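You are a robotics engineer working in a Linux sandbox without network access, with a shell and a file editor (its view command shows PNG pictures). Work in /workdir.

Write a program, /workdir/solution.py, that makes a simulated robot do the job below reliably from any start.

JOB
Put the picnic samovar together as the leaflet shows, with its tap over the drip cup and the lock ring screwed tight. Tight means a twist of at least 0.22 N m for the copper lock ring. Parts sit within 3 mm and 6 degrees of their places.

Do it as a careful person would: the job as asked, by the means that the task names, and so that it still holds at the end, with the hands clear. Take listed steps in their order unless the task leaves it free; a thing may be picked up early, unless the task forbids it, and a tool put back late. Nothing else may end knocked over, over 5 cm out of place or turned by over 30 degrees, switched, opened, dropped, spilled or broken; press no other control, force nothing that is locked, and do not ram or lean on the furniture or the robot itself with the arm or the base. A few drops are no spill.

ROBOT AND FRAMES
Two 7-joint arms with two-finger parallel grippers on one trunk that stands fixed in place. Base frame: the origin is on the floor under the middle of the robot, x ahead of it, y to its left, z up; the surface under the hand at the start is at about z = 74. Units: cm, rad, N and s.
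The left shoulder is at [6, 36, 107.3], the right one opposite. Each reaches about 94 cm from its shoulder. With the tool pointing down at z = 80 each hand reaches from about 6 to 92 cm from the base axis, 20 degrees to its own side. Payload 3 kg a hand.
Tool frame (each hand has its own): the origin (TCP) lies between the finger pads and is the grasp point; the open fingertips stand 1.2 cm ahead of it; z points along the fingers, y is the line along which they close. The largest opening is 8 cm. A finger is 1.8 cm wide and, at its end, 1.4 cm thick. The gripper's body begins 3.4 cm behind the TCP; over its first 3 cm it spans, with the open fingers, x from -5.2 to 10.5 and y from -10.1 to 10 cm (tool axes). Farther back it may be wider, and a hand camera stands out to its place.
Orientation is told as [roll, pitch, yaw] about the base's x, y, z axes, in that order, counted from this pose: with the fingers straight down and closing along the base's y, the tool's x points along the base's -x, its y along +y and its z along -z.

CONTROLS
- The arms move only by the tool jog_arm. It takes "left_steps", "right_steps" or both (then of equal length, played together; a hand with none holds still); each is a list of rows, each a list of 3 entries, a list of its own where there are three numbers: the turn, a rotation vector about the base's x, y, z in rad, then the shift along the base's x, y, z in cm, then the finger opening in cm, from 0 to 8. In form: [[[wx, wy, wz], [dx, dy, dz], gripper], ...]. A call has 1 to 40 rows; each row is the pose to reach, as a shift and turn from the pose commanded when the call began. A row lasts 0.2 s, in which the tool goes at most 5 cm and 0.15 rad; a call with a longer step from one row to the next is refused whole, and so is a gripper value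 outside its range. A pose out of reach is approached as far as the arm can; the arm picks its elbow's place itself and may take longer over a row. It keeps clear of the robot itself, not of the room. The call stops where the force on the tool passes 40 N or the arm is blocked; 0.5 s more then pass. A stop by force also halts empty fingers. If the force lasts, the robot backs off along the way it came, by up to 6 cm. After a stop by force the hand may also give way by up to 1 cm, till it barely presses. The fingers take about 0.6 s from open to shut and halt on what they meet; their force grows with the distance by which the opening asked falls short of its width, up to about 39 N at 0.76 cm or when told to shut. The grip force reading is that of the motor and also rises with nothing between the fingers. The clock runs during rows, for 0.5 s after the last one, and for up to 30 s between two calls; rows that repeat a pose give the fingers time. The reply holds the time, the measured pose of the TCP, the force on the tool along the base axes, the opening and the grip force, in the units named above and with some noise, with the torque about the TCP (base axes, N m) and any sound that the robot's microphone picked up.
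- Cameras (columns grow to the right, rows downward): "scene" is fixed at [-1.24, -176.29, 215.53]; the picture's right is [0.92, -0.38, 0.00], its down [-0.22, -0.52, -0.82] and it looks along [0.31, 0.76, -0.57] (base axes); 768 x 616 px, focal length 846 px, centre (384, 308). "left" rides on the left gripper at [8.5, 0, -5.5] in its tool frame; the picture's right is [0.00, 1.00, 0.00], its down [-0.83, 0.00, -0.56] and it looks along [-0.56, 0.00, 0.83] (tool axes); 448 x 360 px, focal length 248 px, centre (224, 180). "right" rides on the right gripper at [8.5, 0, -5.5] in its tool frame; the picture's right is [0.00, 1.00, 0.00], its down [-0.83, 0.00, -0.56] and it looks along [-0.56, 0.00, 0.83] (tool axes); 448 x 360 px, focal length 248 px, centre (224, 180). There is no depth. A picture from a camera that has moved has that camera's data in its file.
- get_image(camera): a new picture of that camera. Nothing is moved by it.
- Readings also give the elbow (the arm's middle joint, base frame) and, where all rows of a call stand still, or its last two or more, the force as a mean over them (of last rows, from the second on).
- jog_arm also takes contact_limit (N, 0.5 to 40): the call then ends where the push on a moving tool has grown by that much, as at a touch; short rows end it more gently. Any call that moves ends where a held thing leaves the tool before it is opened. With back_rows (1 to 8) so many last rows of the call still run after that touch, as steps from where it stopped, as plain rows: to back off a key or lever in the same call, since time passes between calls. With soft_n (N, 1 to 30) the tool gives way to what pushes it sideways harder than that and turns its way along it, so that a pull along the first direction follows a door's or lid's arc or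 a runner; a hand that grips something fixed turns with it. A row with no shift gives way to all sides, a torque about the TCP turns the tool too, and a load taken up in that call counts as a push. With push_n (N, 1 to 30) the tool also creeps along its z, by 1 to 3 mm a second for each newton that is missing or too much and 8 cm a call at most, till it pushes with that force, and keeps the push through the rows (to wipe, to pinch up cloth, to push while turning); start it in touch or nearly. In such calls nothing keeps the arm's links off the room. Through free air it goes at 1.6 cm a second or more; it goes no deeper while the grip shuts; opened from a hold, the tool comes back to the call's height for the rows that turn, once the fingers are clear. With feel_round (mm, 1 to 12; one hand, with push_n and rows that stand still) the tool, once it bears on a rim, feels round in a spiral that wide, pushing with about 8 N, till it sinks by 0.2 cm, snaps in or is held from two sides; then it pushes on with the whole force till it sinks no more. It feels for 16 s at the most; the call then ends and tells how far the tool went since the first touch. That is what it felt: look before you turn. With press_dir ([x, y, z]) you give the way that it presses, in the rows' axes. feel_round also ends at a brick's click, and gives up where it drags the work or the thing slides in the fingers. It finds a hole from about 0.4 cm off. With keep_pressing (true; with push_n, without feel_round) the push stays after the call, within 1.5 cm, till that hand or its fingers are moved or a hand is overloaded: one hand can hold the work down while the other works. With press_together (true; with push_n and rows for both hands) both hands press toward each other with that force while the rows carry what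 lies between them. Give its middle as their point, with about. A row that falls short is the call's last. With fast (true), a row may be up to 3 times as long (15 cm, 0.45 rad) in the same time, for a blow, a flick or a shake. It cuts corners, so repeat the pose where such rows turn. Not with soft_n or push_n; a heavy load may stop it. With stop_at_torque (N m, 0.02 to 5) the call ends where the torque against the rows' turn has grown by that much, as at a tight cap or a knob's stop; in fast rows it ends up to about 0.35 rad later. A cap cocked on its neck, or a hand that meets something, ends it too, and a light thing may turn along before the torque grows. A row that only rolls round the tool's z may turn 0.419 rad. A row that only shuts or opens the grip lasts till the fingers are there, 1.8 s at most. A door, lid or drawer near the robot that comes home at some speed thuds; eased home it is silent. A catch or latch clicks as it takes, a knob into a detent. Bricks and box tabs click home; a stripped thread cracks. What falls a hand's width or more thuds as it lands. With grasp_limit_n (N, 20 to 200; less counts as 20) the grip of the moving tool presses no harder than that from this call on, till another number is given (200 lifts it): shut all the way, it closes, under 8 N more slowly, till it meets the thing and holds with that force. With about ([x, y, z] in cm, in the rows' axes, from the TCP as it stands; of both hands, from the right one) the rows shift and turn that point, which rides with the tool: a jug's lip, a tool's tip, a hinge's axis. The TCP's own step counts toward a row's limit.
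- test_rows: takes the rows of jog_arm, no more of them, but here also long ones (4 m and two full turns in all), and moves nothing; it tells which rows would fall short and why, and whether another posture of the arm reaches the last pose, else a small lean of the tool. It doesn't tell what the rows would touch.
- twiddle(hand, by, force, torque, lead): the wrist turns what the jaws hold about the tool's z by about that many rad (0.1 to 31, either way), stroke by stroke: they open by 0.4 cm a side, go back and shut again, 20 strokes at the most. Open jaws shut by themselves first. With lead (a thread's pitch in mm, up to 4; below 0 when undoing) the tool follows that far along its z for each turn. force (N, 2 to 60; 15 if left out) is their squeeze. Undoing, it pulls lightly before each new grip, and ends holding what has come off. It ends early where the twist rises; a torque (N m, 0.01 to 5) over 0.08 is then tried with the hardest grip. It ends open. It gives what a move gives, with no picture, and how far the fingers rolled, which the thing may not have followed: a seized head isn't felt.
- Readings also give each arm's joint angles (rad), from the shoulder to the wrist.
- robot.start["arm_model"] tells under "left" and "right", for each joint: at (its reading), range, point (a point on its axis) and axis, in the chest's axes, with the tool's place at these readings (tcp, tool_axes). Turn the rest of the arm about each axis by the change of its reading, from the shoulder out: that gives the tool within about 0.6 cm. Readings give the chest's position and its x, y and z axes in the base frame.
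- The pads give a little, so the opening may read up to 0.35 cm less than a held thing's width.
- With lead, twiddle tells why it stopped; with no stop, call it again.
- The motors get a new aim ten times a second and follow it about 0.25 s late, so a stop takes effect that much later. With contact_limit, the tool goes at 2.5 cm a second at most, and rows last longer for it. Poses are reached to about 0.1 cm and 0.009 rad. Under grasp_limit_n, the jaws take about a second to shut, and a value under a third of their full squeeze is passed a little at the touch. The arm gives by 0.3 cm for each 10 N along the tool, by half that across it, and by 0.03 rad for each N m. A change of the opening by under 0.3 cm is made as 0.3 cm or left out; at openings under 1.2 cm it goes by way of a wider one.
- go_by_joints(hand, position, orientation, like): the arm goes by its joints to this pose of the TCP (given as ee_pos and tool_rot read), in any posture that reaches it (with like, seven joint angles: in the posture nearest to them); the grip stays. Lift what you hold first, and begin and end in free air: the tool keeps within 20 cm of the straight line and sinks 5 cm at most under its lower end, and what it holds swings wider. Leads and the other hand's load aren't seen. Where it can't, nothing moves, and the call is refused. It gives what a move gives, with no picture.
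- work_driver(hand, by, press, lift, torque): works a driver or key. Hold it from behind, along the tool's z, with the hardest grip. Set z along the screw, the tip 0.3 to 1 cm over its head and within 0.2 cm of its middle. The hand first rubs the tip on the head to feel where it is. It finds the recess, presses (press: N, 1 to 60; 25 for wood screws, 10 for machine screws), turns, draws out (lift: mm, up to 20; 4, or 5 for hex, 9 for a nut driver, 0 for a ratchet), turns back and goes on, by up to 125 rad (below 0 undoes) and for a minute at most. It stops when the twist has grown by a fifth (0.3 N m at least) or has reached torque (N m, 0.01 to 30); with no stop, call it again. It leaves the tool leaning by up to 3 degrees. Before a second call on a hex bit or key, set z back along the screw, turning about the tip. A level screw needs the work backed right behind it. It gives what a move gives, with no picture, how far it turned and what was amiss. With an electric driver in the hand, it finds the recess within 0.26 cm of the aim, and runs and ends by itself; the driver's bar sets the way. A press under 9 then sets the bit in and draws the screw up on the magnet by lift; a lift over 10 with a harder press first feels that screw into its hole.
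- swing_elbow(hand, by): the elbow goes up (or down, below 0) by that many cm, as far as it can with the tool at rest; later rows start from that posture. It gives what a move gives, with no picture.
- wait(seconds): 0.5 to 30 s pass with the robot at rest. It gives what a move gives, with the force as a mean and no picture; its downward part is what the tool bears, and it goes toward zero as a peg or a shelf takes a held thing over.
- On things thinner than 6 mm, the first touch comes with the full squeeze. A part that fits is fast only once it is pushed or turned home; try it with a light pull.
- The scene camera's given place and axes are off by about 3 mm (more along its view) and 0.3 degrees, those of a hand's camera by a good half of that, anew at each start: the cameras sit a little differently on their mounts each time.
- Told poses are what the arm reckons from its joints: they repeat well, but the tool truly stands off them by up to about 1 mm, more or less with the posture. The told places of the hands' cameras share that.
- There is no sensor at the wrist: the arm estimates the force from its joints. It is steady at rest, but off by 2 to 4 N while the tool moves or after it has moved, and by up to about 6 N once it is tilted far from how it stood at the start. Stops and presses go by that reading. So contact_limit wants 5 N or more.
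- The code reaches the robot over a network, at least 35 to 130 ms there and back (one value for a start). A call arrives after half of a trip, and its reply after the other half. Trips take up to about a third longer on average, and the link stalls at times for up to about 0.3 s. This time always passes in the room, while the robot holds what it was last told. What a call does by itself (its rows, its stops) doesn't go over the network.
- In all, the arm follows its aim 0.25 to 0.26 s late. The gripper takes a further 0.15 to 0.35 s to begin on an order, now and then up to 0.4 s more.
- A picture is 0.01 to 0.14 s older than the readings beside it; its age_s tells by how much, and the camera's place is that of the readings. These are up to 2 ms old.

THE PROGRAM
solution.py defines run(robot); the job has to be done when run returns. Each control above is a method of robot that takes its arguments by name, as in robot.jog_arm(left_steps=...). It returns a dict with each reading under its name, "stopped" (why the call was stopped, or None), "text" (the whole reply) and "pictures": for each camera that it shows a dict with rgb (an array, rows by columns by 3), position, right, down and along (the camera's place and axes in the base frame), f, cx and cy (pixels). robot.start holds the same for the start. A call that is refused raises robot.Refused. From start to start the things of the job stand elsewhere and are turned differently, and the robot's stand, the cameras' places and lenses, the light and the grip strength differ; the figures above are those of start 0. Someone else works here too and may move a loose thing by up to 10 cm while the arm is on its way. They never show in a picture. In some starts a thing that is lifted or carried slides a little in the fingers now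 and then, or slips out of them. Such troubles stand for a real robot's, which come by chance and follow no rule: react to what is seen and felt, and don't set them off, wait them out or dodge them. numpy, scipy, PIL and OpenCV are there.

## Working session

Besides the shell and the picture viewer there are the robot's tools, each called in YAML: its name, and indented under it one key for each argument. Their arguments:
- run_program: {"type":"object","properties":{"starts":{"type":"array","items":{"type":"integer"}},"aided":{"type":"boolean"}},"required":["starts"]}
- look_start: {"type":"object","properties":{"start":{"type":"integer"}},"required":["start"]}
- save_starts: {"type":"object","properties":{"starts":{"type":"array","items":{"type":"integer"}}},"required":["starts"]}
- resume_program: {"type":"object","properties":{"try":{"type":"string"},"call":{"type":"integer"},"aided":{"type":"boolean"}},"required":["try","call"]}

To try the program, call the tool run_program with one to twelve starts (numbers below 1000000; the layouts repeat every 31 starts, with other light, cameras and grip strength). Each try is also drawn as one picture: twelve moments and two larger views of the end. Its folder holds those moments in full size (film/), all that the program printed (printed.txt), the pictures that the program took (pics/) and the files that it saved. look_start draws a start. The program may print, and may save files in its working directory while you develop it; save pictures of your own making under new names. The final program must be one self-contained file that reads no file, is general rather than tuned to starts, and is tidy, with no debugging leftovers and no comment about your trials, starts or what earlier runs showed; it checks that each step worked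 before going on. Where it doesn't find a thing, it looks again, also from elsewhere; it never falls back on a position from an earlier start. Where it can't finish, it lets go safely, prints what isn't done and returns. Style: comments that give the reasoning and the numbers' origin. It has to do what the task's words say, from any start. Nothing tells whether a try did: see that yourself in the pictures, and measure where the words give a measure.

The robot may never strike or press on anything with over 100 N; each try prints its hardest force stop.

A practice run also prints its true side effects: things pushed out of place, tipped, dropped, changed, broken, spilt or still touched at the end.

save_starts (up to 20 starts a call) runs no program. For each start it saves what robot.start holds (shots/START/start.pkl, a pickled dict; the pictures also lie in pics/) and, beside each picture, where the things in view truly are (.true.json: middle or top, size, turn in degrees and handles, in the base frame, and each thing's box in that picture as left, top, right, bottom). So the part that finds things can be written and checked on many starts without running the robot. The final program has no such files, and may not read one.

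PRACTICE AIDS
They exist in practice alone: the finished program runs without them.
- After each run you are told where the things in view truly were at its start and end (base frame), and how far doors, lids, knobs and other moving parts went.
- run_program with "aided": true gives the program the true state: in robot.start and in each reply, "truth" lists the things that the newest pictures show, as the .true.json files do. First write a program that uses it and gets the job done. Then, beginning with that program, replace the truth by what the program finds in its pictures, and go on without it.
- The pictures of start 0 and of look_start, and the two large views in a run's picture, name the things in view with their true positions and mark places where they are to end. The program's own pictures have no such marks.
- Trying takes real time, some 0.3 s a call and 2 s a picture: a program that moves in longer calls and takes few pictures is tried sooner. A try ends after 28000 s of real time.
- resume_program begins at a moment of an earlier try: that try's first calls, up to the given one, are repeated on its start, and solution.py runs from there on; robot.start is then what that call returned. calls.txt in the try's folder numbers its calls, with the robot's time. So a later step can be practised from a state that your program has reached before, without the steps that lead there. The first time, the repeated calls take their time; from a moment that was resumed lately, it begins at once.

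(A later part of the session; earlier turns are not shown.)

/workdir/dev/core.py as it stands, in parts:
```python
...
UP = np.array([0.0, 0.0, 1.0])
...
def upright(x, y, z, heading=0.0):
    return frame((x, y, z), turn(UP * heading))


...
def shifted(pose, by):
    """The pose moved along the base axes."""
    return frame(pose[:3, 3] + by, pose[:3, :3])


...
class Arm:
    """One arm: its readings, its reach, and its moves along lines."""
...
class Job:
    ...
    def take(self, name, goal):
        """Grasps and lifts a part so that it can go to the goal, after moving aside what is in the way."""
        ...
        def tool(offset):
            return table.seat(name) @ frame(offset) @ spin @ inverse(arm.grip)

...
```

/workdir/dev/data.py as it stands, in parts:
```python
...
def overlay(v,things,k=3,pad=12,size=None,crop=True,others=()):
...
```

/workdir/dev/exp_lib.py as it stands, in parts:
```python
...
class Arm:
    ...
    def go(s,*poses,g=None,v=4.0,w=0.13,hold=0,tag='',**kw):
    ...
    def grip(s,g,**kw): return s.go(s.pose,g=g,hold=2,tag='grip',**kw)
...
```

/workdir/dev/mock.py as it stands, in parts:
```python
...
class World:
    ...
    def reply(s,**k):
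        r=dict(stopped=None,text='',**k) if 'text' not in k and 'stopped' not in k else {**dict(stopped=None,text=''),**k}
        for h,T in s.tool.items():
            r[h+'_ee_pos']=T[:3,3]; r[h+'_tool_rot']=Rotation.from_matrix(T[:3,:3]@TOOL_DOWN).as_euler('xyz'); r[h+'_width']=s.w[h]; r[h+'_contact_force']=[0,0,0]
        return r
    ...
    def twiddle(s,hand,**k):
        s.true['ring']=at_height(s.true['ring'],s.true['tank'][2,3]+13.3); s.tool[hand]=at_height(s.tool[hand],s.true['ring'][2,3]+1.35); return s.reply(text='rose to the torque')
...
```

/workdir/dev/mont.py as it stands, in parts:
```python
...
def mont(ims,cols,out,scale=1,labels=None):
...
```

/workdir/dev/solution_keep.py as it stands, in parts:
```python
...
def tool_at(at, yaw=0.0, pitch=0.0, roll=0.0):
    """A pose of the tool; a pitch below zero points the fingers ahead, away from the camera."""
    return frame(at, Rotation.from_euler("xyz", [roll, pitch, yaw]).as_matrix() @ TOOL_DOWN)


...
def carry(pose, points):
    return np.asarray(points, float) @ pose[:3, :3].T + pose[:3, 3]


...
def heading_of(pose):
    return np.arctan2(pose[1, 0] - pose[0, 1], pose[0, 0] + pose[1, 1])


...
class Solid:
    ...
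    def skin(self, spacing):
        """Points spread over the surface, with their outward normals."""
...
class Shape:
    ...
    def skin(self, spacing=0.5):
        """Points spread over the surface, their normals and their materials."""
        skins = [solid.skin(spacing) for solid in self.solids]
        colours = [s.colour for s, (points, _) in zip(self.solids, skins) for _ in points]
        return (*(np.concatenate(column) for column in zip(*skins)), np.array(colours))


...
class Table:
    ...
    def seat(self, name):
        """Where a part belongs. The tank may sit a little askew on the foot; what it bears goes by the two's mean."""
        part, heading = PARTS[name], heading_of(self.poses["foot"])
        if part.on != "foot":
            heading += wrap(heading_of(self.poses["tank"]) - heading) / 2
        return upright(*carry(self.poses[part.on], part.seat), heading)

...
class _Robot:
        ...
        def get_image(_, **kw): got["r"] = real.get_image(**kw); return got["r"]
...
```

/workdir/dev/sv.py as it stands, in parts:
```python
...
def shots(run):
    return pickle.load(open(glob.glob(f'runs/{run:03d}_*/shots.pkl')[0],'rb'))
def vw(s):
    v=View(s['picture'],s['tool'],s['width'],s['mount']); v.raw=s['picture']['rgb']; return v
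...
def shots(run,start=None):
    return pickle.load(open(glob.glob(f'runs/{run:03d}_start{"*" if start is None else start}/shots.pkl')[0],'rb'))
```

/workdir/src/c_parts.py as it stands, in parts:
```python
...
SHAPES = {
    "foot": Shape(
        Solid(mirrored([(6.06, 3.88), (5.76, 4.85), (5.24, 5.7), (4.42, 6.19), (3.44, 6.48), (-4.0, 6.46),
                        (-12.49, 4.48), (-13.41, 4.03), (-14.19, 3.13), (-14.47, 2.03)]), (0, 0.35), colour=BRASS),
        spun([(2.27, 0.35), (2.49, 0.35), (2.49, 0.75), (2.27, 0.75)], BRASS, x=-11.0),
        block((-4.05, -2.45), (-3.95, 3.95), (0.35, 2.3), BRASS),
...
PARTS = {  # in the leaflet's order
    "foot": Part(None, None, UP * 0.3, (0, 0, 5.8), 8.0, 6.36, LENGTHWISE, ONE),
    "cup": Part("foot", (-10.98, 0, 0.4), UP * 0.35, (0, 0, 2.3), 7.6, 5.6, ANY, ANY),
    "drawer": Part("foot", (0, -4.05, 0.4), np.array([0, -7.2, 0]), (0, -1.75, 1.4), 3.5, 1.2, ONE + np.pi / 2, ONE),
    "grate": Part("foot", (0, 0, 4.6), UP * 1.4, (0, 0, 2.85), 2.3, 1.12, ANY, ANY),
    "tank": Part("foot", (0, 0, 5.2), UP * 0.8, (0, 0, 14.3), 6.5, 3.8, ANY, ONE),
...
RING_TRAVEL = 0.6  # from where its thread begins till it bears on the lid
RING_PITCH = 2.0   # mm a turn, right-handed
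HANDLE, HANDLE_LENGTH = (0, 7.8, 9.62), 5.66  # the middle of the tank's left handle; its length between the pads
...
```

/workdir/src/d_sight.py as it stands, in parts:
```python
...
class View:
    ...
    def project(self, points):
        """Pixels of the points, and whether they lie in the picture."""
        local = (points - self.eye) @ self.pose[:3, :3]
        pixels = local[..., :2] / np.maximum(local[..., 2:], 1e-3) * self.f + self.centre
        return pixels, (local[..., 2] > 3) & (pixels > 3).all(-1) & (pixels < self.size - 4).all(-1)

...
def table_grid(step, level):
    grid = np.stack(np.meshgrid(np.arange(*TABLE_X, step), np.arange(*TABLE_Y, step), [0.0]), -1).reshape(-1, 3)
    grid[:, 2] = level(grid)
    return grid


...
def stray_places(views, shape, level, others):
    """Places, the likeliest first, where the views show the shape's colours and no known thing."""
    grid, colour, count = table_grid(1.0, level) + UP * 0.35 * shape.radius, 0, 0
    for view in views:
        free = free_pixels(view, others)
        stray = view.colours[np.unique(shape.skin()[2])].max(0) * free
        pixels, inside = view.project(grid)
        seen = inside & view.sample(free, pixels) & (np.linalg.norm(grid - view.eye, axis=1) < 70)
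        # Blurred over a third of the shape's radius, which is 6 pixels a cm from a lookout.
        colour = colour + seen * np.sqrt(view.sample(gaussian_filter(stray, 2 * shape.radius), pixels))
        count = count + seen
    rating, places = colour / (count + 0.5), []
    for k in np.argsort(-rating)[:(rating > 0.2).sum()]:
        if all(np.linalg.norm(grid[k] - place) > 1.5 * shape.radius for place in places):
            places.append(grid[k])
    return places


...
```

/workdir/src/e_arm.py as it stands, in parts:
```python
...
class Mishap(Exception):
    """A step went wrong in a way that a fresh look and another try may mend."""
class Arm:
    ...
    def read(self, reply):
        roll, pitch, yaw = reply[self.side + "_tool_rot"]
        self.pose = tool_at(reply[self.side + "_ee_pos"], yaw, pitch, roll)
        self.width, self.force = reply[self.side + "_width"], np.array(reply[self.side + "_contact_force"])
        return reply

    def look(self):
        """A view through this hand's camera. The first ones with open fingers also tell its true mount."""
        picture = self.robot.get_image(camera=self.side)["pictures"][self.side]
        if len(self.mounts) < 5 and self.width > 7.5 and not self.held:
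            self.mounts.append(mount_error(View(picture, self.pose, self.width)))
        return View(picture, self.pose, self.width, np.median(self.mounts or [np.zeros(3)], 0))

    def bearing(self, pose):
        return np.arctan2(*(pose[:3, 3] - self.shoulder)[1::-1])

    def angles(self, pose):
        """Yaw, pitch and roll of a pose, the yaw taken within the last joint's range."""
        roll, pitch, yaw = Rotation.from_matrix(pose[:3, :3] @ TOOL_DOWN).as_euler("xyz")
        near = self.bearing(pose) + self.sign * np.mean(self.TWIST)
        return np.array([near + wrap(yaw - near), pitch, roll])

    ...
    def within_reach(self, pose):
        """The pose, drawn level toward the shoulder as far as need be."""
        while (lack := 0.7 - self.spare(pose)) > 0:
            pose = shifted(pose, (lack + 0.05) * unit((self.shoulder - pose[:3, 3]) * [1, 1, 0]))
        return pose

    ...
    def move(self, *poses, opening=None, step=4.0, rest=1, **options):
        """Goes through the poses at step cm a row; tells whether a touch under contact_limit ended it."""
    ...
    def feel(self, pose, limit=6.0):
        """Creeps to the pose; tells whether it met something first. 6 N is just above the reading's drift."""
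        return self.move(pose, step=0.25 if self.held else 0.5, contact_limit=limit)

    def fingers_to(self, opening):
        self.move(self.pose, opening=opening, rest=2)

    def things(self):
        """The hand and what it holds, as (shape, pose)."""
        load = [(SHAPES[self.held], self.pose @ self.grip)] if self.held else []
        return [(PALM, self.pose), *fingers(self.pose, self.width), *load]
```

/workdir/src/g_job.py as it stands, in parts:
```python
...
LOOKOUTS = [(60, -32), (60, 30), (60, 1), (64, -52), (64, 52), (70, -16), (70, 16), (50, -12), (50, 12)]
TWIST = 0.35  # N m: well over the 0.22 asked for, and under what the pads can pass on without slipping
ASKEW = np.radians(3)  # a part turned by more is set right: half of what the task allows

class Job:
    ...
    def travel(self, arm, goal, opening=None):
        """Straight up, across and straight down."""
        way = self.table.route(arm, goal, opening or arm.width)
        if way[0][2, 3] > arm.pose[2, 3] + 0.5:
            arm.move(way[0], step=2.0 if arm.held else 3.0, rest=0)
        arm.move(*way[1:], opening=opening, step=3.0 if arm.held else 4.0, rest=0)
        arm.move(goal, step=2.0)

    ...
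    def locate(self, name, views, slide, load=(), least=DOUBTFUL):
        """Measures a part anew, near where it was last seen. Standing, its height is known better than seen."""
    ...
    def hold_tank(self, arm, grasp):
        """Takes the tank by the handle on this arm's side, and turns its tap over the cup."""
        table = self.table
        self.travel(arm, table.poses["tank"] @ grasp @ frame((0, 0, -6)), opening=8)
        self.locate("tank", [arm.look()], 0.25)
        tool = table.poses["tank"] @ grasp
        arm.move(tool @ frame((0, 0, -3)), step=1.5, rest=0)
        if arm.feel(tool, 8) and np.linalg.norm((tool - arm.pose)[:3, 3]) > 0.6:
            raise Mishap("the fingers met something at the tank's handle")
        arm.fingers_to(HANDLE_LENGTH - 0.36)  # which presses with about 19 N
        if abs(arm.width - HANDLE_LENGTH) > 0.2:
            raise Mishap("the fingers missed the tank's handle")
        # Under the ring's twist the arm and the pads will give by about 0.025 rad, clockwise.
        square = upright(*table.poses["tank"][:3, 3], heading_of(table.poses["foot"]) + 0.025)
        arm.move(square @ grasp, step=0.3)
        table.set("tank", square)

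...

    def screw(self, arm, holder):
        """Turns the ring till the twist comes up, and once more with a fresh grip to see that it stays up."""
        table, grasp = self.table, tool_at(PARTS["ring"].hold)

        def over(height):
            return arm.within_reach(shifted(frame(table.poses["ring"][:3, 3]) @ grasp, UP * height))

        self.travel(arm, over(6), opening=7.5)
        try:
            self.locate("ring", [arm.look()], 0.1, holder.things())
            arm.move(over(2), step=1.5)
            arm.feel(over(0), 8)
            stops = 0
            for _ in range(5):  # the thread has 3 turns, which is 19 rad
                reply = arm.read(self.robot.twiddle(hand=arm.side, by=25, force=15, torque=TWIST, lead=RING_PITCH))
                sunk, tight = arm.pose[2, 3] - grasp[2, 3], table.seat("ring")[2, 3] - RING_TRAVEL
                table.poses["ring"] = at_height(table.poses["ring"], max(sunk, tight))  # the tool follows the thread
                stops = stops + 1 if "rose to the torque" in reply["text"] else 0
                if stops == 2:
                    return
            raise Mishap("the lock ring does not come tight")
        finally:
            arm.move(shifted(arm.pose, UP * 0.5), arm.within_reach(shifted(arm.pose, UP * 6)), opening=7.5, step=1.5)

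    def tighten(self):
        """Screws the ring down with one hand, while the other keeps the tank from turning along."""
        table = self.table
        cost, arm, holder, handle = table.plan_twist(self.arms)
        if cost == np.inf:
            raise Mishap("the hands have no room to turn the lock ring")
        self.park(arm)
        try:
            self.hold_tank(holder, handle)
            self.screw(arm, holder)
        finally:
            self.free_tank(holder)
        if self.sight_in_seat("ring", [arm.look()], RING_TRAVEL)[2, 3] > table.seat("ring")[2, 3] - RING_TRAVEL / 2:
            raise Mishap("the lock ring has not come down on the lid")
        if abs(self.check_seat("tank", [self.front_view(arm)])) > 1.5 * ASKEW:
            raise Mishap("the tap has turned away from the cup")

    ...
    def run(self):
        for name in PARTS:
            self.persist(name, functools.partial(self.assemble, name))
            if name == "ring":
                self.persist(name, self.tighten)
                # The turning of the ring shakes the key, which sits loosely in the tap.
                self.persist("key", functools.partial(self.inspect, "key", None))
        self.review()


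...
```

View /workdir/dev/a.png

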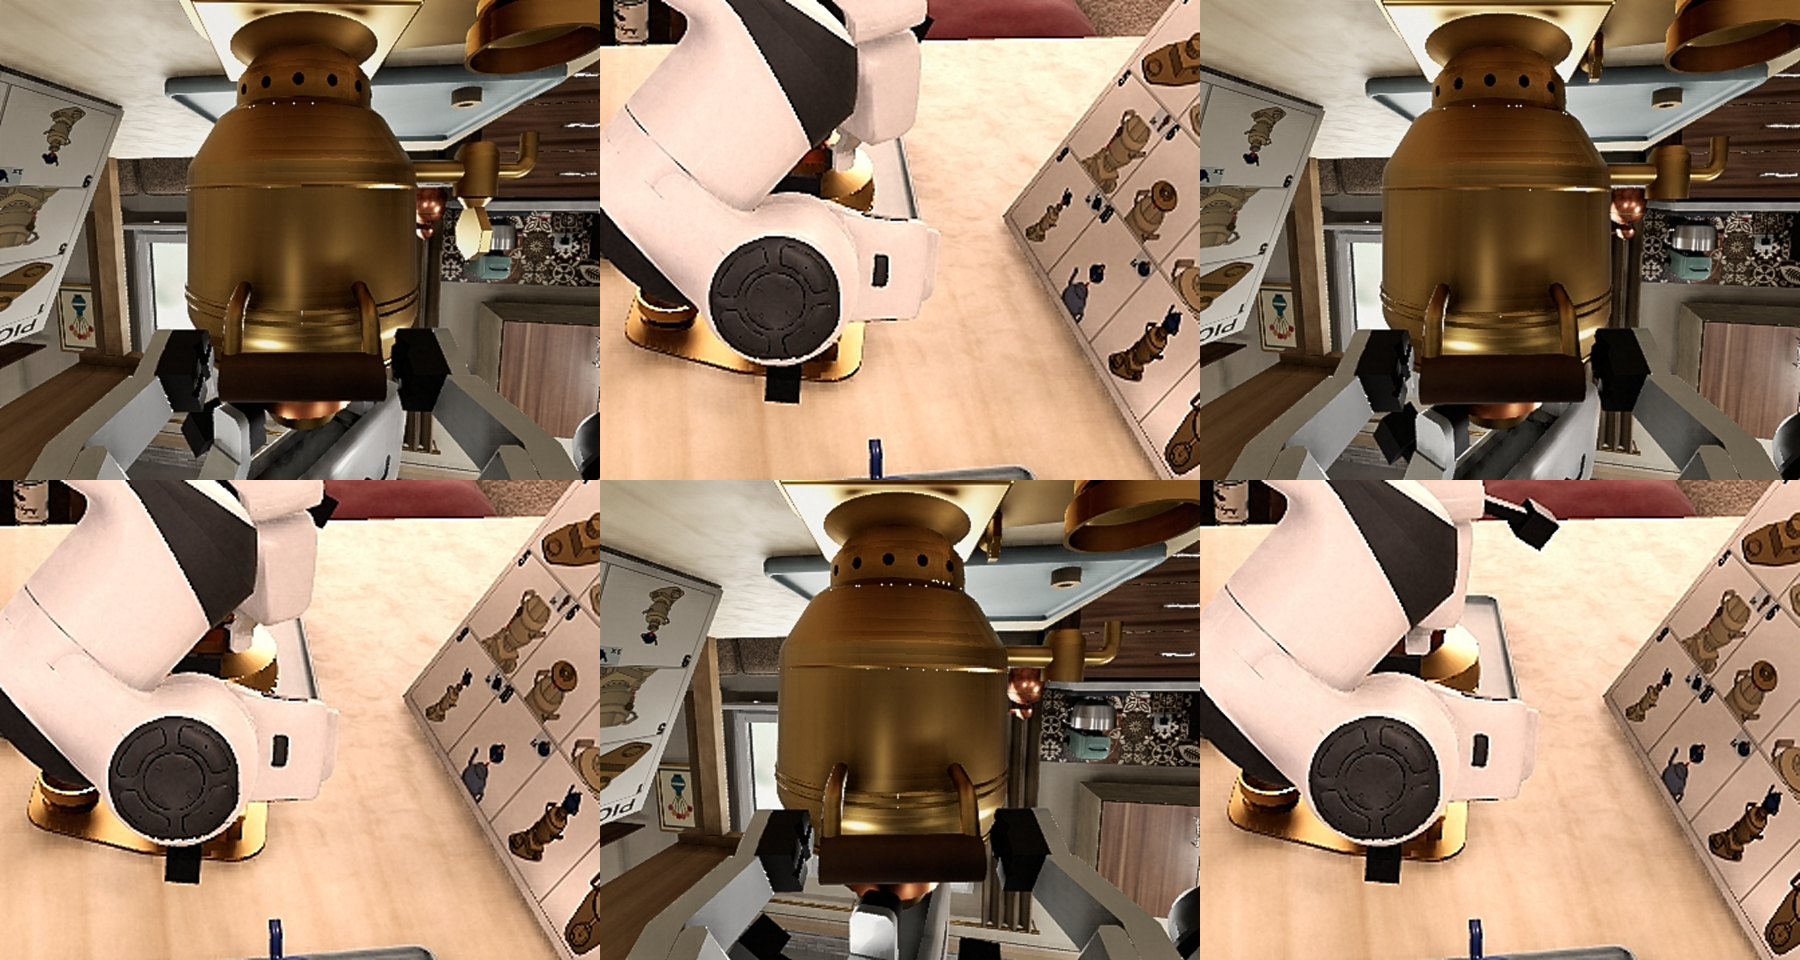

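```bash
cd /workdir && cat dev/core.py dev/exp_lib.py > solution.py && cat >> solution.py <<'E'

def tr(robot,tag):
    r=robot.get_image(camera='scene'); r2=robot.get_image(camera='right'); T={o['name']:o for o in r['truth']+r2['truth']}
    print(f'{tag:12s}',' | '.join(f"{n.split()[-1]} {T[n]['centre']} {T[n]['yaw']:.0f} {T[n]['tilt']}" for n in ('samovar foot','samovar tank','tap key','copper lock ring') if n in T))
def run(robot):
    L,R=Arm(robot,'left'),Arm(robot,'right')
    def log(s,tag,r):
        h=s.side; print(f"  {tag:6s}",r[h+'_ee_pos'],r[h+'_tool_rot'][2],'F',r[h+'_contact_force'],'Tz',r[h+'_torque'][2],'w',r[h+'_width'],r[h+'_gripper_force'],(r['stopped'] or '')[:50],[l for l in r['text'].split('\n') if l.startswith('heard')] or '')
    Arm.log=log
    L.g=7.0; tr(robot,'start')
    for i in range(3):
        L.grip(0,grasp_limit_n=200); tr(robot,'closed')
        L.go(L.pose@upright(0,0,0,0.12),w=0.03,stop_at_torque=0.3,tag='turn'); tr(robot,'turned')
        L.grip(7.0); tr(robot,'opened')
        L.go(L.pose@upright(0,0,0,-0.7),tag='back',hold=1)
E
```

```text
(no output)
```

resume_program:
  try: "019_start12"
  call: 262
  aided: true

```text
start 12: the program ran to its end; ended at 559 s after 32 calls; force stops 0; side effects: picnic samovar tank is still touched; picture: runs/021_start12/film.png
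truly, at the start (base frame, cm): samovar foot middle [79.5, -6.9, 77.0], turned -103.0 degrees; ash drawer middle [65.8, -29.4, 75.6], turned -86.0 degrees; samovar tank middle [76.9, 27.4, 82.5], turned -94.0 degrees; iron grate middle [72.0, 15.2, 76.0], turned -94.0 degrees; samovar ring lid middle [85.1, -38.5, 75.9], turned -86.0 degrees; tap key middle [63.0, 15.7, 77.2], turned -94.0 degrees; brass drip cup middle [63.0, 22.7, 75.9], turned -94.0 degrees; samovar crown middle [75.2, -41.3, 76.1], turned -86.0 degrees; blue china cover middle [66.7, -41.4, 76.1], turned -86.0 degrees; blue china pot middle [78.7, -26.8, 77.5], turned -86.0 degrees; copper lock ring middle [63.2, 31.2, 75.2], turned -94.0 degrees; china teapot tray middle [76.1, -33.2, 74.7], turned -86.0 degrees; samovar tank tray middle [73.6, 23.6, 74.9], turned -94.0 degrees
truly, at the end (base frame, cm): samovar foot middle [70.7, 0.6, 77.0], turned -101.0 degrees; ash drawer middle [74.3, -2.5, 75.4], turned -101.0 degrees; samovar tank middle [72.1, 0.2, 87.1], turned -100.0 degrees; samovar ring lid middle [75.0, -0.4, 91.2], turned -53.0 degrees; tap key middle [66.5, 1.2, 84.4], turned -102.0 degrees; brass drip cup middle [64.1, 1.8, 75.7], turned -164.0 degrees; samovar crown middle [75.2, -41.3, 76.1], turned -86.0 degrees; blue china cover middle [66.7, -41.4, 76.1], turned -86.0 degrees; blue china pot middle [78.7, -26.8, 77.5], turned -86.0 degrees; copper lock ring middle [74.9, -0.4, 93.1], turned -127.0 degrees; china teapot tray middle [76.1, -33.2, 74.7], turned -86.0 degrees; samovar tank tray middle [73.6, 23.6, 74.9], turned -94.0 degrees; samovar leaflet middle [108.4, -3.5, 87.3], turned -85.0 degrees
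start        foot [70.6, 0.6, 77.0] -102 0 | tank [72.1, 0.1, 87.1] -100 0 | key [66.5, 1.1, 84.4] -100 0 | ring [74.9, -0.4, 93.1] -126 0
  grip   [74.88, -0.38, 93.93] -2.608 F [0.9, -1.1, 1.0] Tz 0.19 w 5.52 26.0  
closed       foot [70.6, 0.6, 77.0] -102 0 | tank [72.1, 0.1, 87.1] -100 0 | key [66.5, 1.1, 84.4] -100 0 | ring [74.9, -0.4, 93.1] -126 0
  turn   [74.89, -0.37, 93.93] -2.618 F [0.9, -0.6, 0.7] Tz 0.09 w 5.52 25.9 stopped in row 3 (left hand): the torque grew by t 
turned       foot [70.6, 0.6, 77.0] -102 0 | tank [72.1, 0.2, 87.1] -100 0 | key [66.5, 1.1, 84.4] -101 0 | ring [74.9, -0.3, 93.1] -126 0
  grip   [74.89, -0.37, 93.93] -2.618 F [0.9, -0.9, 0.6] Tz 0.14 w 7.03 0.1  
opened       foot [70.6, 0.6, 77.0] -102 0 | tank [72.1, 0.2, 87.1] -100 0 | key [66.5, 1.1, 84.4] -101 0 | ring [74.9, -0.3, 93.1] -126 0
  back   [74.89, -0.37, 93.93] -1.911 F [2.0, -1.5, 1.4] Tz 0.08 w 7.03 0.0  
  grip   [74.92, -0.38, 93.93] -1.913 F [2.7, -1.7, 1.7] Tz 0.04 w 5.4 26.3  
closed       foot [70.6, 0.6, 77.0] -102 0 | tank [72.1, 0.2, 87.1] -100 0 | key [66.5, 1.1, 84.4] -101 0 | ring [74.9, -0.3, 93.1] -126 0
  turn   [74.93, -0.4, 93.92] -1.946 F [1.8, -0.8, 0.7] Tz 0.06 w 5.4 25.7 stopped in row 3 (left hand): the torque grew by t 
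turned       foot [70.6, 0.6, 77.0] -102 0 | tank [72.1, 0.2, 87.1] -100 0 | key [66.5, 1.2, 84.4] -101 0 | ring [74.9, -0.4, 93.1] -127 0
  grip   [74.92, -0.39, 93.93] -1.941 F [1.9, -0.9, 0.5] Tz 0.18 w 6.98 0.0  
opened       foot [70.6, 0.6, 77.0] -102 0 | tank [72.1, 0.2, 87.1] -100 0 | key [66.5, 1.2, 84.4] -101 0 | ring [74.9, -0.4, 93.1] -127 0
  back   [74.92, -0.38, 93.97] -1.243 F [2.3, -0.7, 0.4] Tz 0.15 w 6.98 0.1  
  grip   [74.94, -0.37, 93.91] -1.243 F [2.4, -1.0, 0.9] Tz 0.09 w 5.54 25.7  
closed       foot [70.6, 0.6, 77.0] -102 0 | tank [72.1, 0.2, 87.1] -100 0 | key [66.5, 1.2, 84.4] -101 0 | ring [74.9, -0.4, 93.1] -127 0
  turn   [74.96, -0.42, 93.83] -1.363 F [2.9, 0.5, 0.1] Tz 0.13 w 5.47 24.2  
turned       foot [70.7, 0.6, 77.0] -101 0 | tank [72.1, 0.1, 87.1] -100 0 | key [66.5, 1.1, 84.4] -102 0 | ring [74.9, -0.4, 93.1] -127 0
  grip   [74.96, -0.43, 93.92] -1.363 F [1.5, -1.2, 0.0] Tz 0.17 w 6.96 0.0  
opened       foot [70.7, 0.6, 77.0] -101 0 | tank [72.1, 0.2, 87.1] -100 0 | key [66.5, 1.2, 84.4] -102 0 | ring [74.9, -0.4, 93.1] -127 0
  back   [74.9, -0.37, 93.91] -0.665 F [3.4, -0.5, 0.9] Tz 0.13 w 6.96 0.1
```

```bash
cd /workdir && cat dev/core.py dev/exp_lib.py > solution.py && cat >> solution.py <<'E'

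def tr(robot,tag):
    r=robot.get_image(camera='scene'); r2=robot.get_image(camera='right'); T={o['name']:o for o in r['truth']+r2['truth']}
    print(f'{tag:8s}',' | '.join(f"{n.split()[-1]} {T[n]['centre']} {T[n]['yaw']:.0f} {T[n]['tilt']}" for n in ('samovar foot','samovar tank','tap key','copper lock ring') if n in T))
def run(robot):
    L,R=Arm(robot,'left'),Arm(robot,'right')
    def log(s,tag,r):
        h=s.side; print(f"  {tag:5s}",r['time'],r[h+'_ee_pos'][2],r[h+'_tool_rot'][2],'Tz',r[h+'_torque'][2],'w',r[h+'_width'],r[h+'_gripper_force'],'H',r['right_contact_force'],(r['stopped'] or '')[:20],[l for l in r['text'].split('\n') if l.startswith(('heard','fingers'))] or '')
    Arm.log=log
    L.g=7.0; tr(robot,'start')
    for by in (8.5,8.5):
        L.log('tw',L.take(robot.twiddle(hand='left',by=by,force=15,lead=2.0)))
    tr(robot,'run')
    L.go(tool(L.pose[:3,3],1.0),tag='back',hold=1)
    L.grip(0)
    for i in range(3):
        r=L.go(shifted(L.pose@upright(0,0,0,1.2),-UP*0.04),w=0.04,stop_at_torque=0.3,tag='turn')
        if r['stopped']: break
    tr(robot,'turned')
    P=L.pose.copy()
    for a in (0.01,0.02,0.03,0.04,0.06,0.08,0.1,0.13,0.16):
        L.go(P@upright(0,0,0,a),hold=2,tag=str(a))
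    tr(robot,'wound')
    L.grip(7.0); tr(robot,'opened')
E
```

```text
(no output)
```

resume_program:
  try: "019_start12"
  call: 261
  aided: true

```text
start 12: the program ran to its end; ended at 565 s after 26 calls; force stops 0; side effects: picnic samovar tank is still touched; picture: runs/022_start12/film.png
truly, at the start (base frame, cm): samovar foot middle [79.5, -6.9, 77.0], turned -103.0 degrees; ash drawer middle [65.8, -29.4, 75.6], turned -86.0 degrees; samovar tank middle [76.9, 27.4, 82.5], turned -94.0 degrees; iron grate middle [72.0, 15.2, 76.0], turned -94.0 degrees; samovar ring lid middle [85.1, -38.5, 75.9], turned -86.0 degrees; tap key middle [63.0, 15.7, 77.2], turned -94.0 degrees; brass drip cup middle [63.0, 22.7, 75.9], turned -94.0 degrees; samovar crown middle [75.2, -41.3, 76.1], turned -86.0 degrees; blue china cover middle [66.7, -41.4, 76.1], turned -86.0 degrees; blue china pot middle [78.7, -26.8, 77.5], turned -86.0 degrees; copper lock ring middle [63.2, 31.2, 75.2], turned -94.0 degrees; china teapot tray middle [76.1, -33.2, 74.7], turned -86.0 degrees; samovar tank tray middle [73.6, 23.6, 74.9], turned -94.0 degrees
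truly, at the end (base frame, cm): samovar foot middle [70.7, 0.6, 77.0], turned -101.0 degrees; ash drawer middle [74.4, -2.4, 75.4], turned -101.0 degrees; samovar tank middle [72.2, 0.2, 87.1], turned -101.0 degrees; iron grate middle [74.9, -0.3, 80.0], turned -132.0 degrees; samovar ring lid middle [75.0, -0.3, 91.2], turned -53.0 degrees; tap key middle [66.7, 1.4, 84.4], turned -112.0 degrees; brass drip cup middle [64.2, 1.8, 75.7], turned -164.0 degrees; samovar crown middle [75.2, -41.3, 76.1], turned -86.0 degrees; blue china cover middle [66.7, -41.4, 76.1], turned -86.0 degrees; blue china pot middle [78.7, -26.8, 77.5], turned -86.0 degrees; copper lock ring middle [75.0, -0.3, 93.1], turned -127.0 degrees; china teapot tray middle [76.1, -33.2, 74.7], turned -86.0 degrees; samovar tank tray middle [73.6, 23.6, 74.9], turned -94.0 degrees; samovar leaflet middle [108.4, -3.5, 87.3], turned -85.0 degrees
start    foot [70.6, 0.6, 77.0] -102 0 | tank [72.1, 0.1, 87.1] -100 0 | key [66.5, 1.1, 84.4] -100 0 | ring [74.9, -0.3, 93.7] -119 0
  tw    495.1 94.21 -2.211 Tz 0.12 w 7.08 0.0 H [-7.4, -1.5, -1.7]  ['fingers rolled: 8.5']
  tw    535.0 93.87 -1.302 Tz 0.0 w 7.08 0.0 H [-7.2, -0.3, -1.7]  ['fingers rolled: 8.5']
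run      foot [70.7, 0.6, 77.0] -101 0 | tank [72.1, 0.2, 87.1] -100 0 | key [66.6, 1.2, 84.4] -111 0 | ring [75.0, -0.3, 93.2] -13 0
  back  539.5 93.91 1.004 Tz 0.11 w 7.08 0.0 H [-6.7, -0.5, -1.8]  
  grip  541.0 93.92 1.004 Tz 0.15 w 5.47 25.7 H [-6.7, -0.3, -1.4]  
  turn  547.6 93.9 -0.192 Tz 0.14 w 5.45 25.9 H [-6.9, -0.8, -2.9]  
  turn  552.2 93.88 -0.922 Tz 0.16 w 5.45 25.2 H [-5.9, 0.1, -2.4] stopped in row 21 (l 
turned   foot [70.7, 0.6, 77.0] -101 0 | tank [72.1, 0.2, 87.1] -100 0 | key [66.6, 1.3, 84.4] -112 0 | ring [75.0, -0.3, 93.1] -125 0
  0.01  553.5 93.88 -0.923 Tz 0.31 w 5.45 25.0 H [-6.8, 0.3, -2.4]  
  0.02  554.7 93.88 -0.932 Tz 0.63 w 5.45 25.5 H [-8.0, 0.1, -3.3]  
  0.03  555.8 93.88 -0.951 Tz 0.67 w 5.45 25.1 H [-8.8, 1.1, -2.9]  
  0.04  557.0 93.88 -0.96 Tz 0.68 w 5.45 25.7 H [-9.6, 0.9, -2.8]  
  0.06  558.2 93.91 -0.984 Tz 0.65 w 5.47 25.4 H [-10.4, 0.8, -2.5]  
  0.08  559.3 93.91 -0.997 Tz 0.76 w 5.47 26.3 H [-9.8, 0.8, -2.6]  
  0.1   560.5 93.92 -1.023 Tz 0.71 w 5.5 26.3 H [-10.3, 0.3, -2.7]  
  0.13  561.7 93.89 -1.056 Tz 0.61 w 5.52 26.0 H [-9.2, 0.0, -3.4]  
  0.16  562.8 93.91 -1.082 Tz 0.7 w 5.54 25.2 H [-10.2, 0.0, -3.0]  
wound    foot [70.7, 0.6, 77.0] -101 0 | tank [72.2, 0.3, 87.1] -102 0 | key [66.7, 1.5, 84.4] -113 0 | ring [75.0, -0.4, 93.1] -128 0
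  grip  564.4 93.8 -1.1 Tz 0.12 w 7.03 0.1 H [-8.4, 0.6, -3.5]  
opened   foot [70.7, 0.6, 77.0] -101 0 | tank [72.2, 0.2, 87.1] -101 0 | key [66.7, 1.4, 84.4] -112 0 | ring [75.0, -0.3, 93.1] -127 0
```

```bash
cd /workdir && cat dev/core.py dev/exp_lib.py > solution.py && cat >> solution.py <<'E'

def tr(robot,tag):
    r=robot.get_image(camera='scene'); r2=robot.get_image(camera='right'); T={o['name']:o for o in r['truth']+r2['truth']}
    print(f'{tag:8s}',' | '.join(f"{n.split()[-1]} {T[n]['centre']} {T[n]['yaw']:.0f} {T[n]['tilt']}" for n in ('samovar foot','samovar tank','tap key','copper lock ring') if n in T))
def run(robot):
    L,R=Arm(robot,'left'),Arm(robot,'right')
    def log(s,tag,r):
        h=s.side; print(f"  {tag:5s}",r['time'],r[h+'_ee_pos'],r[h+'_tool_rot'][2],'Tz',r[h+'_torque'][2],'w',r[h+'_width'],r[h+'_gripper_force'],'j7',r['left_joint angles'][6],r['left_elbow'],(r['stopped'] or '')[:20],[l for l in r['text'].split('\n') if l.startswith(('heard','fingers'))] or '')
    Arm.log=log
    L.g=6.5; tr(robot,'start'); at=L.pose[:3,3].copy(); hi,lo=1.1,-3.2
    L.go(tool(at,hi),tag='back',hold=1)
    for k in range(4):
        L.grip(0,grasp_limit_n=20); tr(robot,'closed')
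        n=32; ys=np.linspace(hi,lo,n+1)[1:]; dz=(hi-ys)/(2*np.pi)*0.2
        L.go(*[tool(at-UP*d,y) for y,d in zip(ys,dz)],w=0.148,stop_at_torque=0.3,tag='turn'); at=at-UP*dz[-1]; tr(robot,'turned')
        L.grip(6.5)
        L.go(*[tool(at,y) for y in ys[::-1]],tool(at,hi),w=0.148,tag='back',hold=1)
    tr(robot,'end')
E
```

```text
(no output)
```

resume_program:
  try: "019_start12"
  call: 261
  aided: true

```text
start 12: the program ran to its end; ended at 542 s after 37 calls; force stops 0; side effects: picnic samovar tank is still touched; picture: runs/023_start12/film.png
truly, at the start (base frame, cm): samovar foot middle [79.5, -6.9, 77.0], turned -103.0 degrees; ash drawer middle [65.8, -29.4, 75.6], turned -86.0 degrees; samovar tank middle [76.9, 27.4, 82.5], turned -94.0 degrees; iron grate middle [72.0, 15.2, 76.0], turned -94.0 degrees; samovar ring lid middle [85.1, -38.5, 75.9], turned -86.0 degrees; tap key middle [63.0, 15.7, 77.2], turned -94.0 degrees; brass drip cup middle [63.0, 22.7, 75.9], turned -94.0 degrees; samovar crown middle [75.2, -41.3, 76.1], turned -86.0 degrees; blue china cover middle [66.7, -41.4, 76.1], turned -86.0 degrees; blue china pot middle [78.7, -26.8, 77.5], turned -86.0 degrees; copper lock ring middle [63.2, 31.2, 75.2], turned -94.0 degrees; china teapot tray middle [76.1, -33.2, 74.7], turned -86.0 degrees; samovar tank tray middle [73.6, 23.6, 74.9], turned -94.0 degrees
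truly, at the end (base frame, cm): samovar foot middle [70.7, 0.6, 77.0], turned -102.0 degrees; ash drawer middle [74.3, -2.5, 75.4], turned -102.0 degrees; samovar tank middle [72.1, 0.1, 87.1], turned -100.0 degrees; samovar ring lid middle [75.1, -0.3, 91.2], turned -50.0 degrees; tap key middle [66.6, 1.1, 84.4], turned -101.0 degrees; brass drip cup middle [64.2, 1.9, 75.7], turned -165.0 degrees; samovar crown middle [75.2, -41.3, 76.1], turned -86.0 degrees; blue china cover middle [66.7, -41.4, 76.1], turned -86.0 degrees; blue china pot middle [78.7, -26.8, 77.5], turned -86.0 degrees; copper lock ring middle [75.0, -0.4, 93.2], turned -23.0 degrees; china teapot tray middle [76.1, -33.2, 74.7], turned -86.0 degrees; samovar tank tray middle [73.6, 23.6, 74.9], turned -94.0 degrees; samovar leaflet middle [108.4, -3.5, 87.3], turned -85.0 degrees
0.4, 93.7] -119 0
  turn  475.9 [74.97, -0.34, 94.3] 3.082 Tz 0.09 w 5.57 18.6 j7 -2.536 [35.01, 26.0, 118.41]  
turned   foot [70.7, 0.6, 77.0] -102 0 | tank [72.1, 0.2, 87.1] -100 0 | key [66.6, 1.2, 84.5] -100 0 | ring [75.0, -0.4, 93.6] -6 0
  grip  478.5 [74.91, -0.28, 94.28] 3.075 Tz 0.07 w 6.48 0.0 j7 -2.541 [35.02, 26.12, 118.49]  
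  back  485.9 [75.16, -0.38, 94.41] 1.11 Tz 0.06 w 6.48 0.0 j7 1.571 [32.61, 21.41, 119.42]  
  grip  487.6 [75.11, -0.35, 94.41] 1.11 Tz 0.14 w 5.5 18.8 j7 1.571 [32.61, 21.41, 119.42]  
closed   foot [70.7, 0.6, 77.0] -102 0 | tank [72.2, 0.2, 87.2] -100 1 | key [66.6, 1.2, 84.5] -101 1 | ring [75.1, -0.4, 93.6] -6 1
  turn  494.7 [75.0, -0.34, 94.22] 3.077 Tz 0.12 w 5.47 18.2 j7 -2.548 [34.9, 25.79, 118.59]  
turned   foot [70.7, 0.6, 77.0] -102 0 | tank [72.1, 0.2, 87.1] -100 0 | key [66.6, 1.2, 84.5] -101 0 | ring [75.0, -0.4, 93.4] 105 0
  grip  496.4 [75.04, -0.36, 94.21] 3.079 Tz 0.16 w 6.48 0.1 j7 -2.548 [34.9, 25.79, 118.59]  
  back  503.8 [75.02, -0.31, 94.17] 1.1 Tz 0.12 w 6.48 0.0 j7 1.562 [32.49, 21.4, 119.72]  
  grip  505.6 [75.01, -0.31, 94.18] 1.1 Tz 0.12 w 5.45 18.6 j7 1.56 [32.4, 21.51, 119.82]  
closed   foot [70.7, 0.6, 77.0] -102 0 | tank [72.1, 0.2, 87.1] -100 0 | key [66.6, 1.2, 84.4] -101 0 | ring [75.0, -0.3, 93.4] 106 0
  turn  512.8 [75.04, -0.32, 94.08] 3.082 Tz 0.14 w 5.4 17.3 j7 -2.548 [35.01, 25.7, 118.31]  
turned   foot [70.7, 0.6, 77.0] -102 0 | tank [72.1, 0.2, 87.1] -100 0 | key [66.6, 1.2, 84.4] -101 0 | ring [75.0, -0.4, 93.3] -138 0
  grip  514.3 [75.03, -0.31, 94.08] 3.084 Tz 0.16 w 6.5 0.1 j7 -2.546 [35.01, 25.7, 118.31]  
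  back  521.7 [75.06, -0.31, 94.09] 1.099 Tz 0.08 w 6.5 0.0 j7 1.564 [32.61, 21.5, 119.49]  
  grip  523.4 [75.02, -0.28, 94.09] 1.099 Tz 0.04 w 5.52 17.9 j7 1.564 [32.6, 21.49, 119.6]  
closed   foot [70.7, 0.6, 77.0] -102 0 | tank [72.1, 0.2, 87.1] -100 0 | key [66.6, 1.2, 84.4] -101 0 | ring [75.0, -0.3, 93.3] -138 0
  turn  532.1 [75.01, -0.35, 93.96] 3.081 Tz 0.04 w 5.5 17.8 j7 -2.545 [35.0, 25.8, 118.3]  
turned   foot [70.7, 0.6, 77.0] -102 0 | tank [72.1, 0.2, 87.1] -100 0 | key [66.6, 1.2, 84.4] -101 0 | ring [75.0, -0.4, 93.2] -23 0
  grip  534.7 [74.99, -0.35, 93.95] 3.077 Tz 0.08 w 6.48 0.0 j7 -2.546 [35.0, 25.9, 118.38]  
  back  542.1 [75.04, -0.35, 93.87] 1.107 Tz 0.13 w 6.48 0.1 j7 1.559 [32.31, 21.2, 119.59]  
end      foot [70.7, 0.6, 77.0] -102 0 | tank [72.1, 0.1, 87.1] -100 0 | key [66.6, 1.1, 84.4] -101 0 | ring [75.0, -0.4, 93.2] -23 0
```

```bash
cd /workdir && python - <<'E'
def sub(path, a, b):
    s=open(path).read(); assert s.count(a)==1,(path,a,s.count(a)); open(path,'w').write(s.replace(a,b))
s=open('src/g_job.py').read()
i=s.index('    def screw(self'); j=s.index('    def tighten(self')
s=s[:i]+'''    def twist(self, arm):
        """Winds the ring a little farther and lets go; tells by how much the wrist's torque fell with that."""
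        arm.move(arm.pose @ upright(0, 0, 0, 0.04), step=0.3, rest=3)  # 0.02 rad take up the arms' give
        wound = arm.torque[2]
        arm.fingers_to(6.5)
        return wound - arm.torque[2]

    def screw(self, arm, holder):
        """Turns the ring down in strokes of the wrist, till it takes the twist.

        The lid is a hard stop, and a fast stroke into it would jolt the loose parts out of their seats. So the
        last stroke is slow, and the grip so light that the pads slip at about 0.4 N m."""
        table, lead, squeeze = self.table, RING_PITCH / (2 * np.pi), 20
        first = arm.bearing(table.poses["ring"]) + arm.sign * np.mean(arm.TWIST) + STROKE / 2

        def tool(angle, height=0.0):
            return tool_at(table.poses["ring"][:3, 3] + PARTS["ring"].hold + UP * height, first - angle)

        self.travel(arm, arm.within_reach(tool(0, 6)), opening=7.5)
        try:
            self.locate("ring", [arm.look()], 0.1, holder.things())
            arm.move(tool(0, 2), step=1.5)
            arm.feel(tool(0), 8)
            for _ in range(8):  # the thread's three turns take five strokes
                arm.move(arm.pose, opening=0, rest=2, grasp_limit_n=squeeze)
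                if abs(arm.width - PARTS["ring"].width) > 0.35:
                    raise Mishap("the fingers missed the lock ring")
                left = table.poses["ring"][2, 3] - table.seat("ring")[2, 3] + RING_TRAVEL
                stopped = arm.move(*(tool(angle, -lead * angle) for angle in np.linspace(0, STROKE, 5)[1:]),
                                   step=4.5 if left > lead * (STROKE + 1) else 1.3, stop_at_torque=0.25)
                turned = first - arm.angles(arm.pose)[0]
                table.poses["ring"] = shifted(table.poses["ring"], -UP * min(lead * turned, left))
                if stopped and self.twist(arm) > TWIST:
                    return
                squeeze = 200 if stopped else squeeze  # which is no limit
                arm.fingers_to(6.5)
                arm.move(*(tool(angle) for angle in np.linspace(turned, 0, 5)[1:]), step=4.5)
            raise Mishap("the lock ring does not come tight")
        finally:
            arm.move(arm.pose, opening=7.5, rest=2, grasp_limit_n=200)
            arm.move(shifted(arm.pose, UP * 0.5), arm.within_reach(shifted(arm.pose, UP * 6)), step=1.5)

'''+s[j:]
open('src/g_job.py','w').write(s)
sub('src/g_job.py','''TWIST = 0.35  # N m: well over the 0.22 asked for, and under what the pads can pass on without slipping
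''','''TWIST = 0.34  # N m: the 0.22 asked for, and twice the noise of a difference of two readings
STROKE = 4.1  # rad of the wrist's 5.7, well clear of its stops
''')
sub('src/g_job.py','''        # Under the ring's twist the arm and the pads will give by about 0.025 rad, clockwise.
        square = upright(*table.poses["tank"][:3, 3], heading_of(table.poses["foot"]) + 0.025)''','''        # Under the ring's twist the arm and the pads will give by about 0.015 rad, clockwise.
        square = upright(*table.poses["tank"][:3, 3], heading_of(table.poses["foot"]) + 0.015)''')
sub('src/g_job.py','''                # The turning of the ring shakes the key, which sits loosely in the tap.
''','''                # The key sits loosely in the tap, and may have been shaken round.
''')
sub('src/c_parts.py','''RING_PITCH = 2.0   # mm a turn, right-handed''','''RING_PITCH = 0.2   # a turn, right-handed''')
sub('src/e_arm.py','''        self.width, self.force = reply[self.side + "_width"], np.array(reply[self.side + "_contact_force"])
''','''        self.width, self.torque = reply[self.side + "_width"], reply[self.side + "_torque"]
''')
sub('src/d_sight.py','''    grid, colour, count = table_grid(1.0, level) + UP * 0.35 * shape.radius, 0, 0
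''','''    grid = table_grid(1.0, level) + UP * 0.35 * shape.radius
    colour, count = np.zeros((2, len(grid)))
''')
E
grep -n "\.force" src/*.py; sh dev/build.sh; cat > dev/t.py <<'E'
from sv import *
S=shots(19,8); ims=[]
for i in (17,18,19):
    v=vw(S[i]); t=S[19]['truth']['drawer'][0]
    ims.append(overlay(v,[(SHAPES['drawer'],t)],size=(600,480)))
    uv=v.project(carry(t,SHAPES['drawer'].skin()[0]))[0]; lo=np.maximum(uv.min(0)-12,0).astype(int); hi=(uv.max(0)+12).astype(int)
    c=v.raw[lo[1]:hi[1],lo[0]:hi[0]]; k=min(600/c.shape[1],480/c.shape[0]); ims.append(cv2.resize((255*(c/255.)**0.5).astype(np.uint8),None,fx=k,fy=k,interpolation=cv2.INTER_CUBIC)[::-1,::-1].copy())
mont(ims[0::2]+ims[1::2],3,'dev/a.png')
E
python dev/t.py
```

```text
(no output)
```

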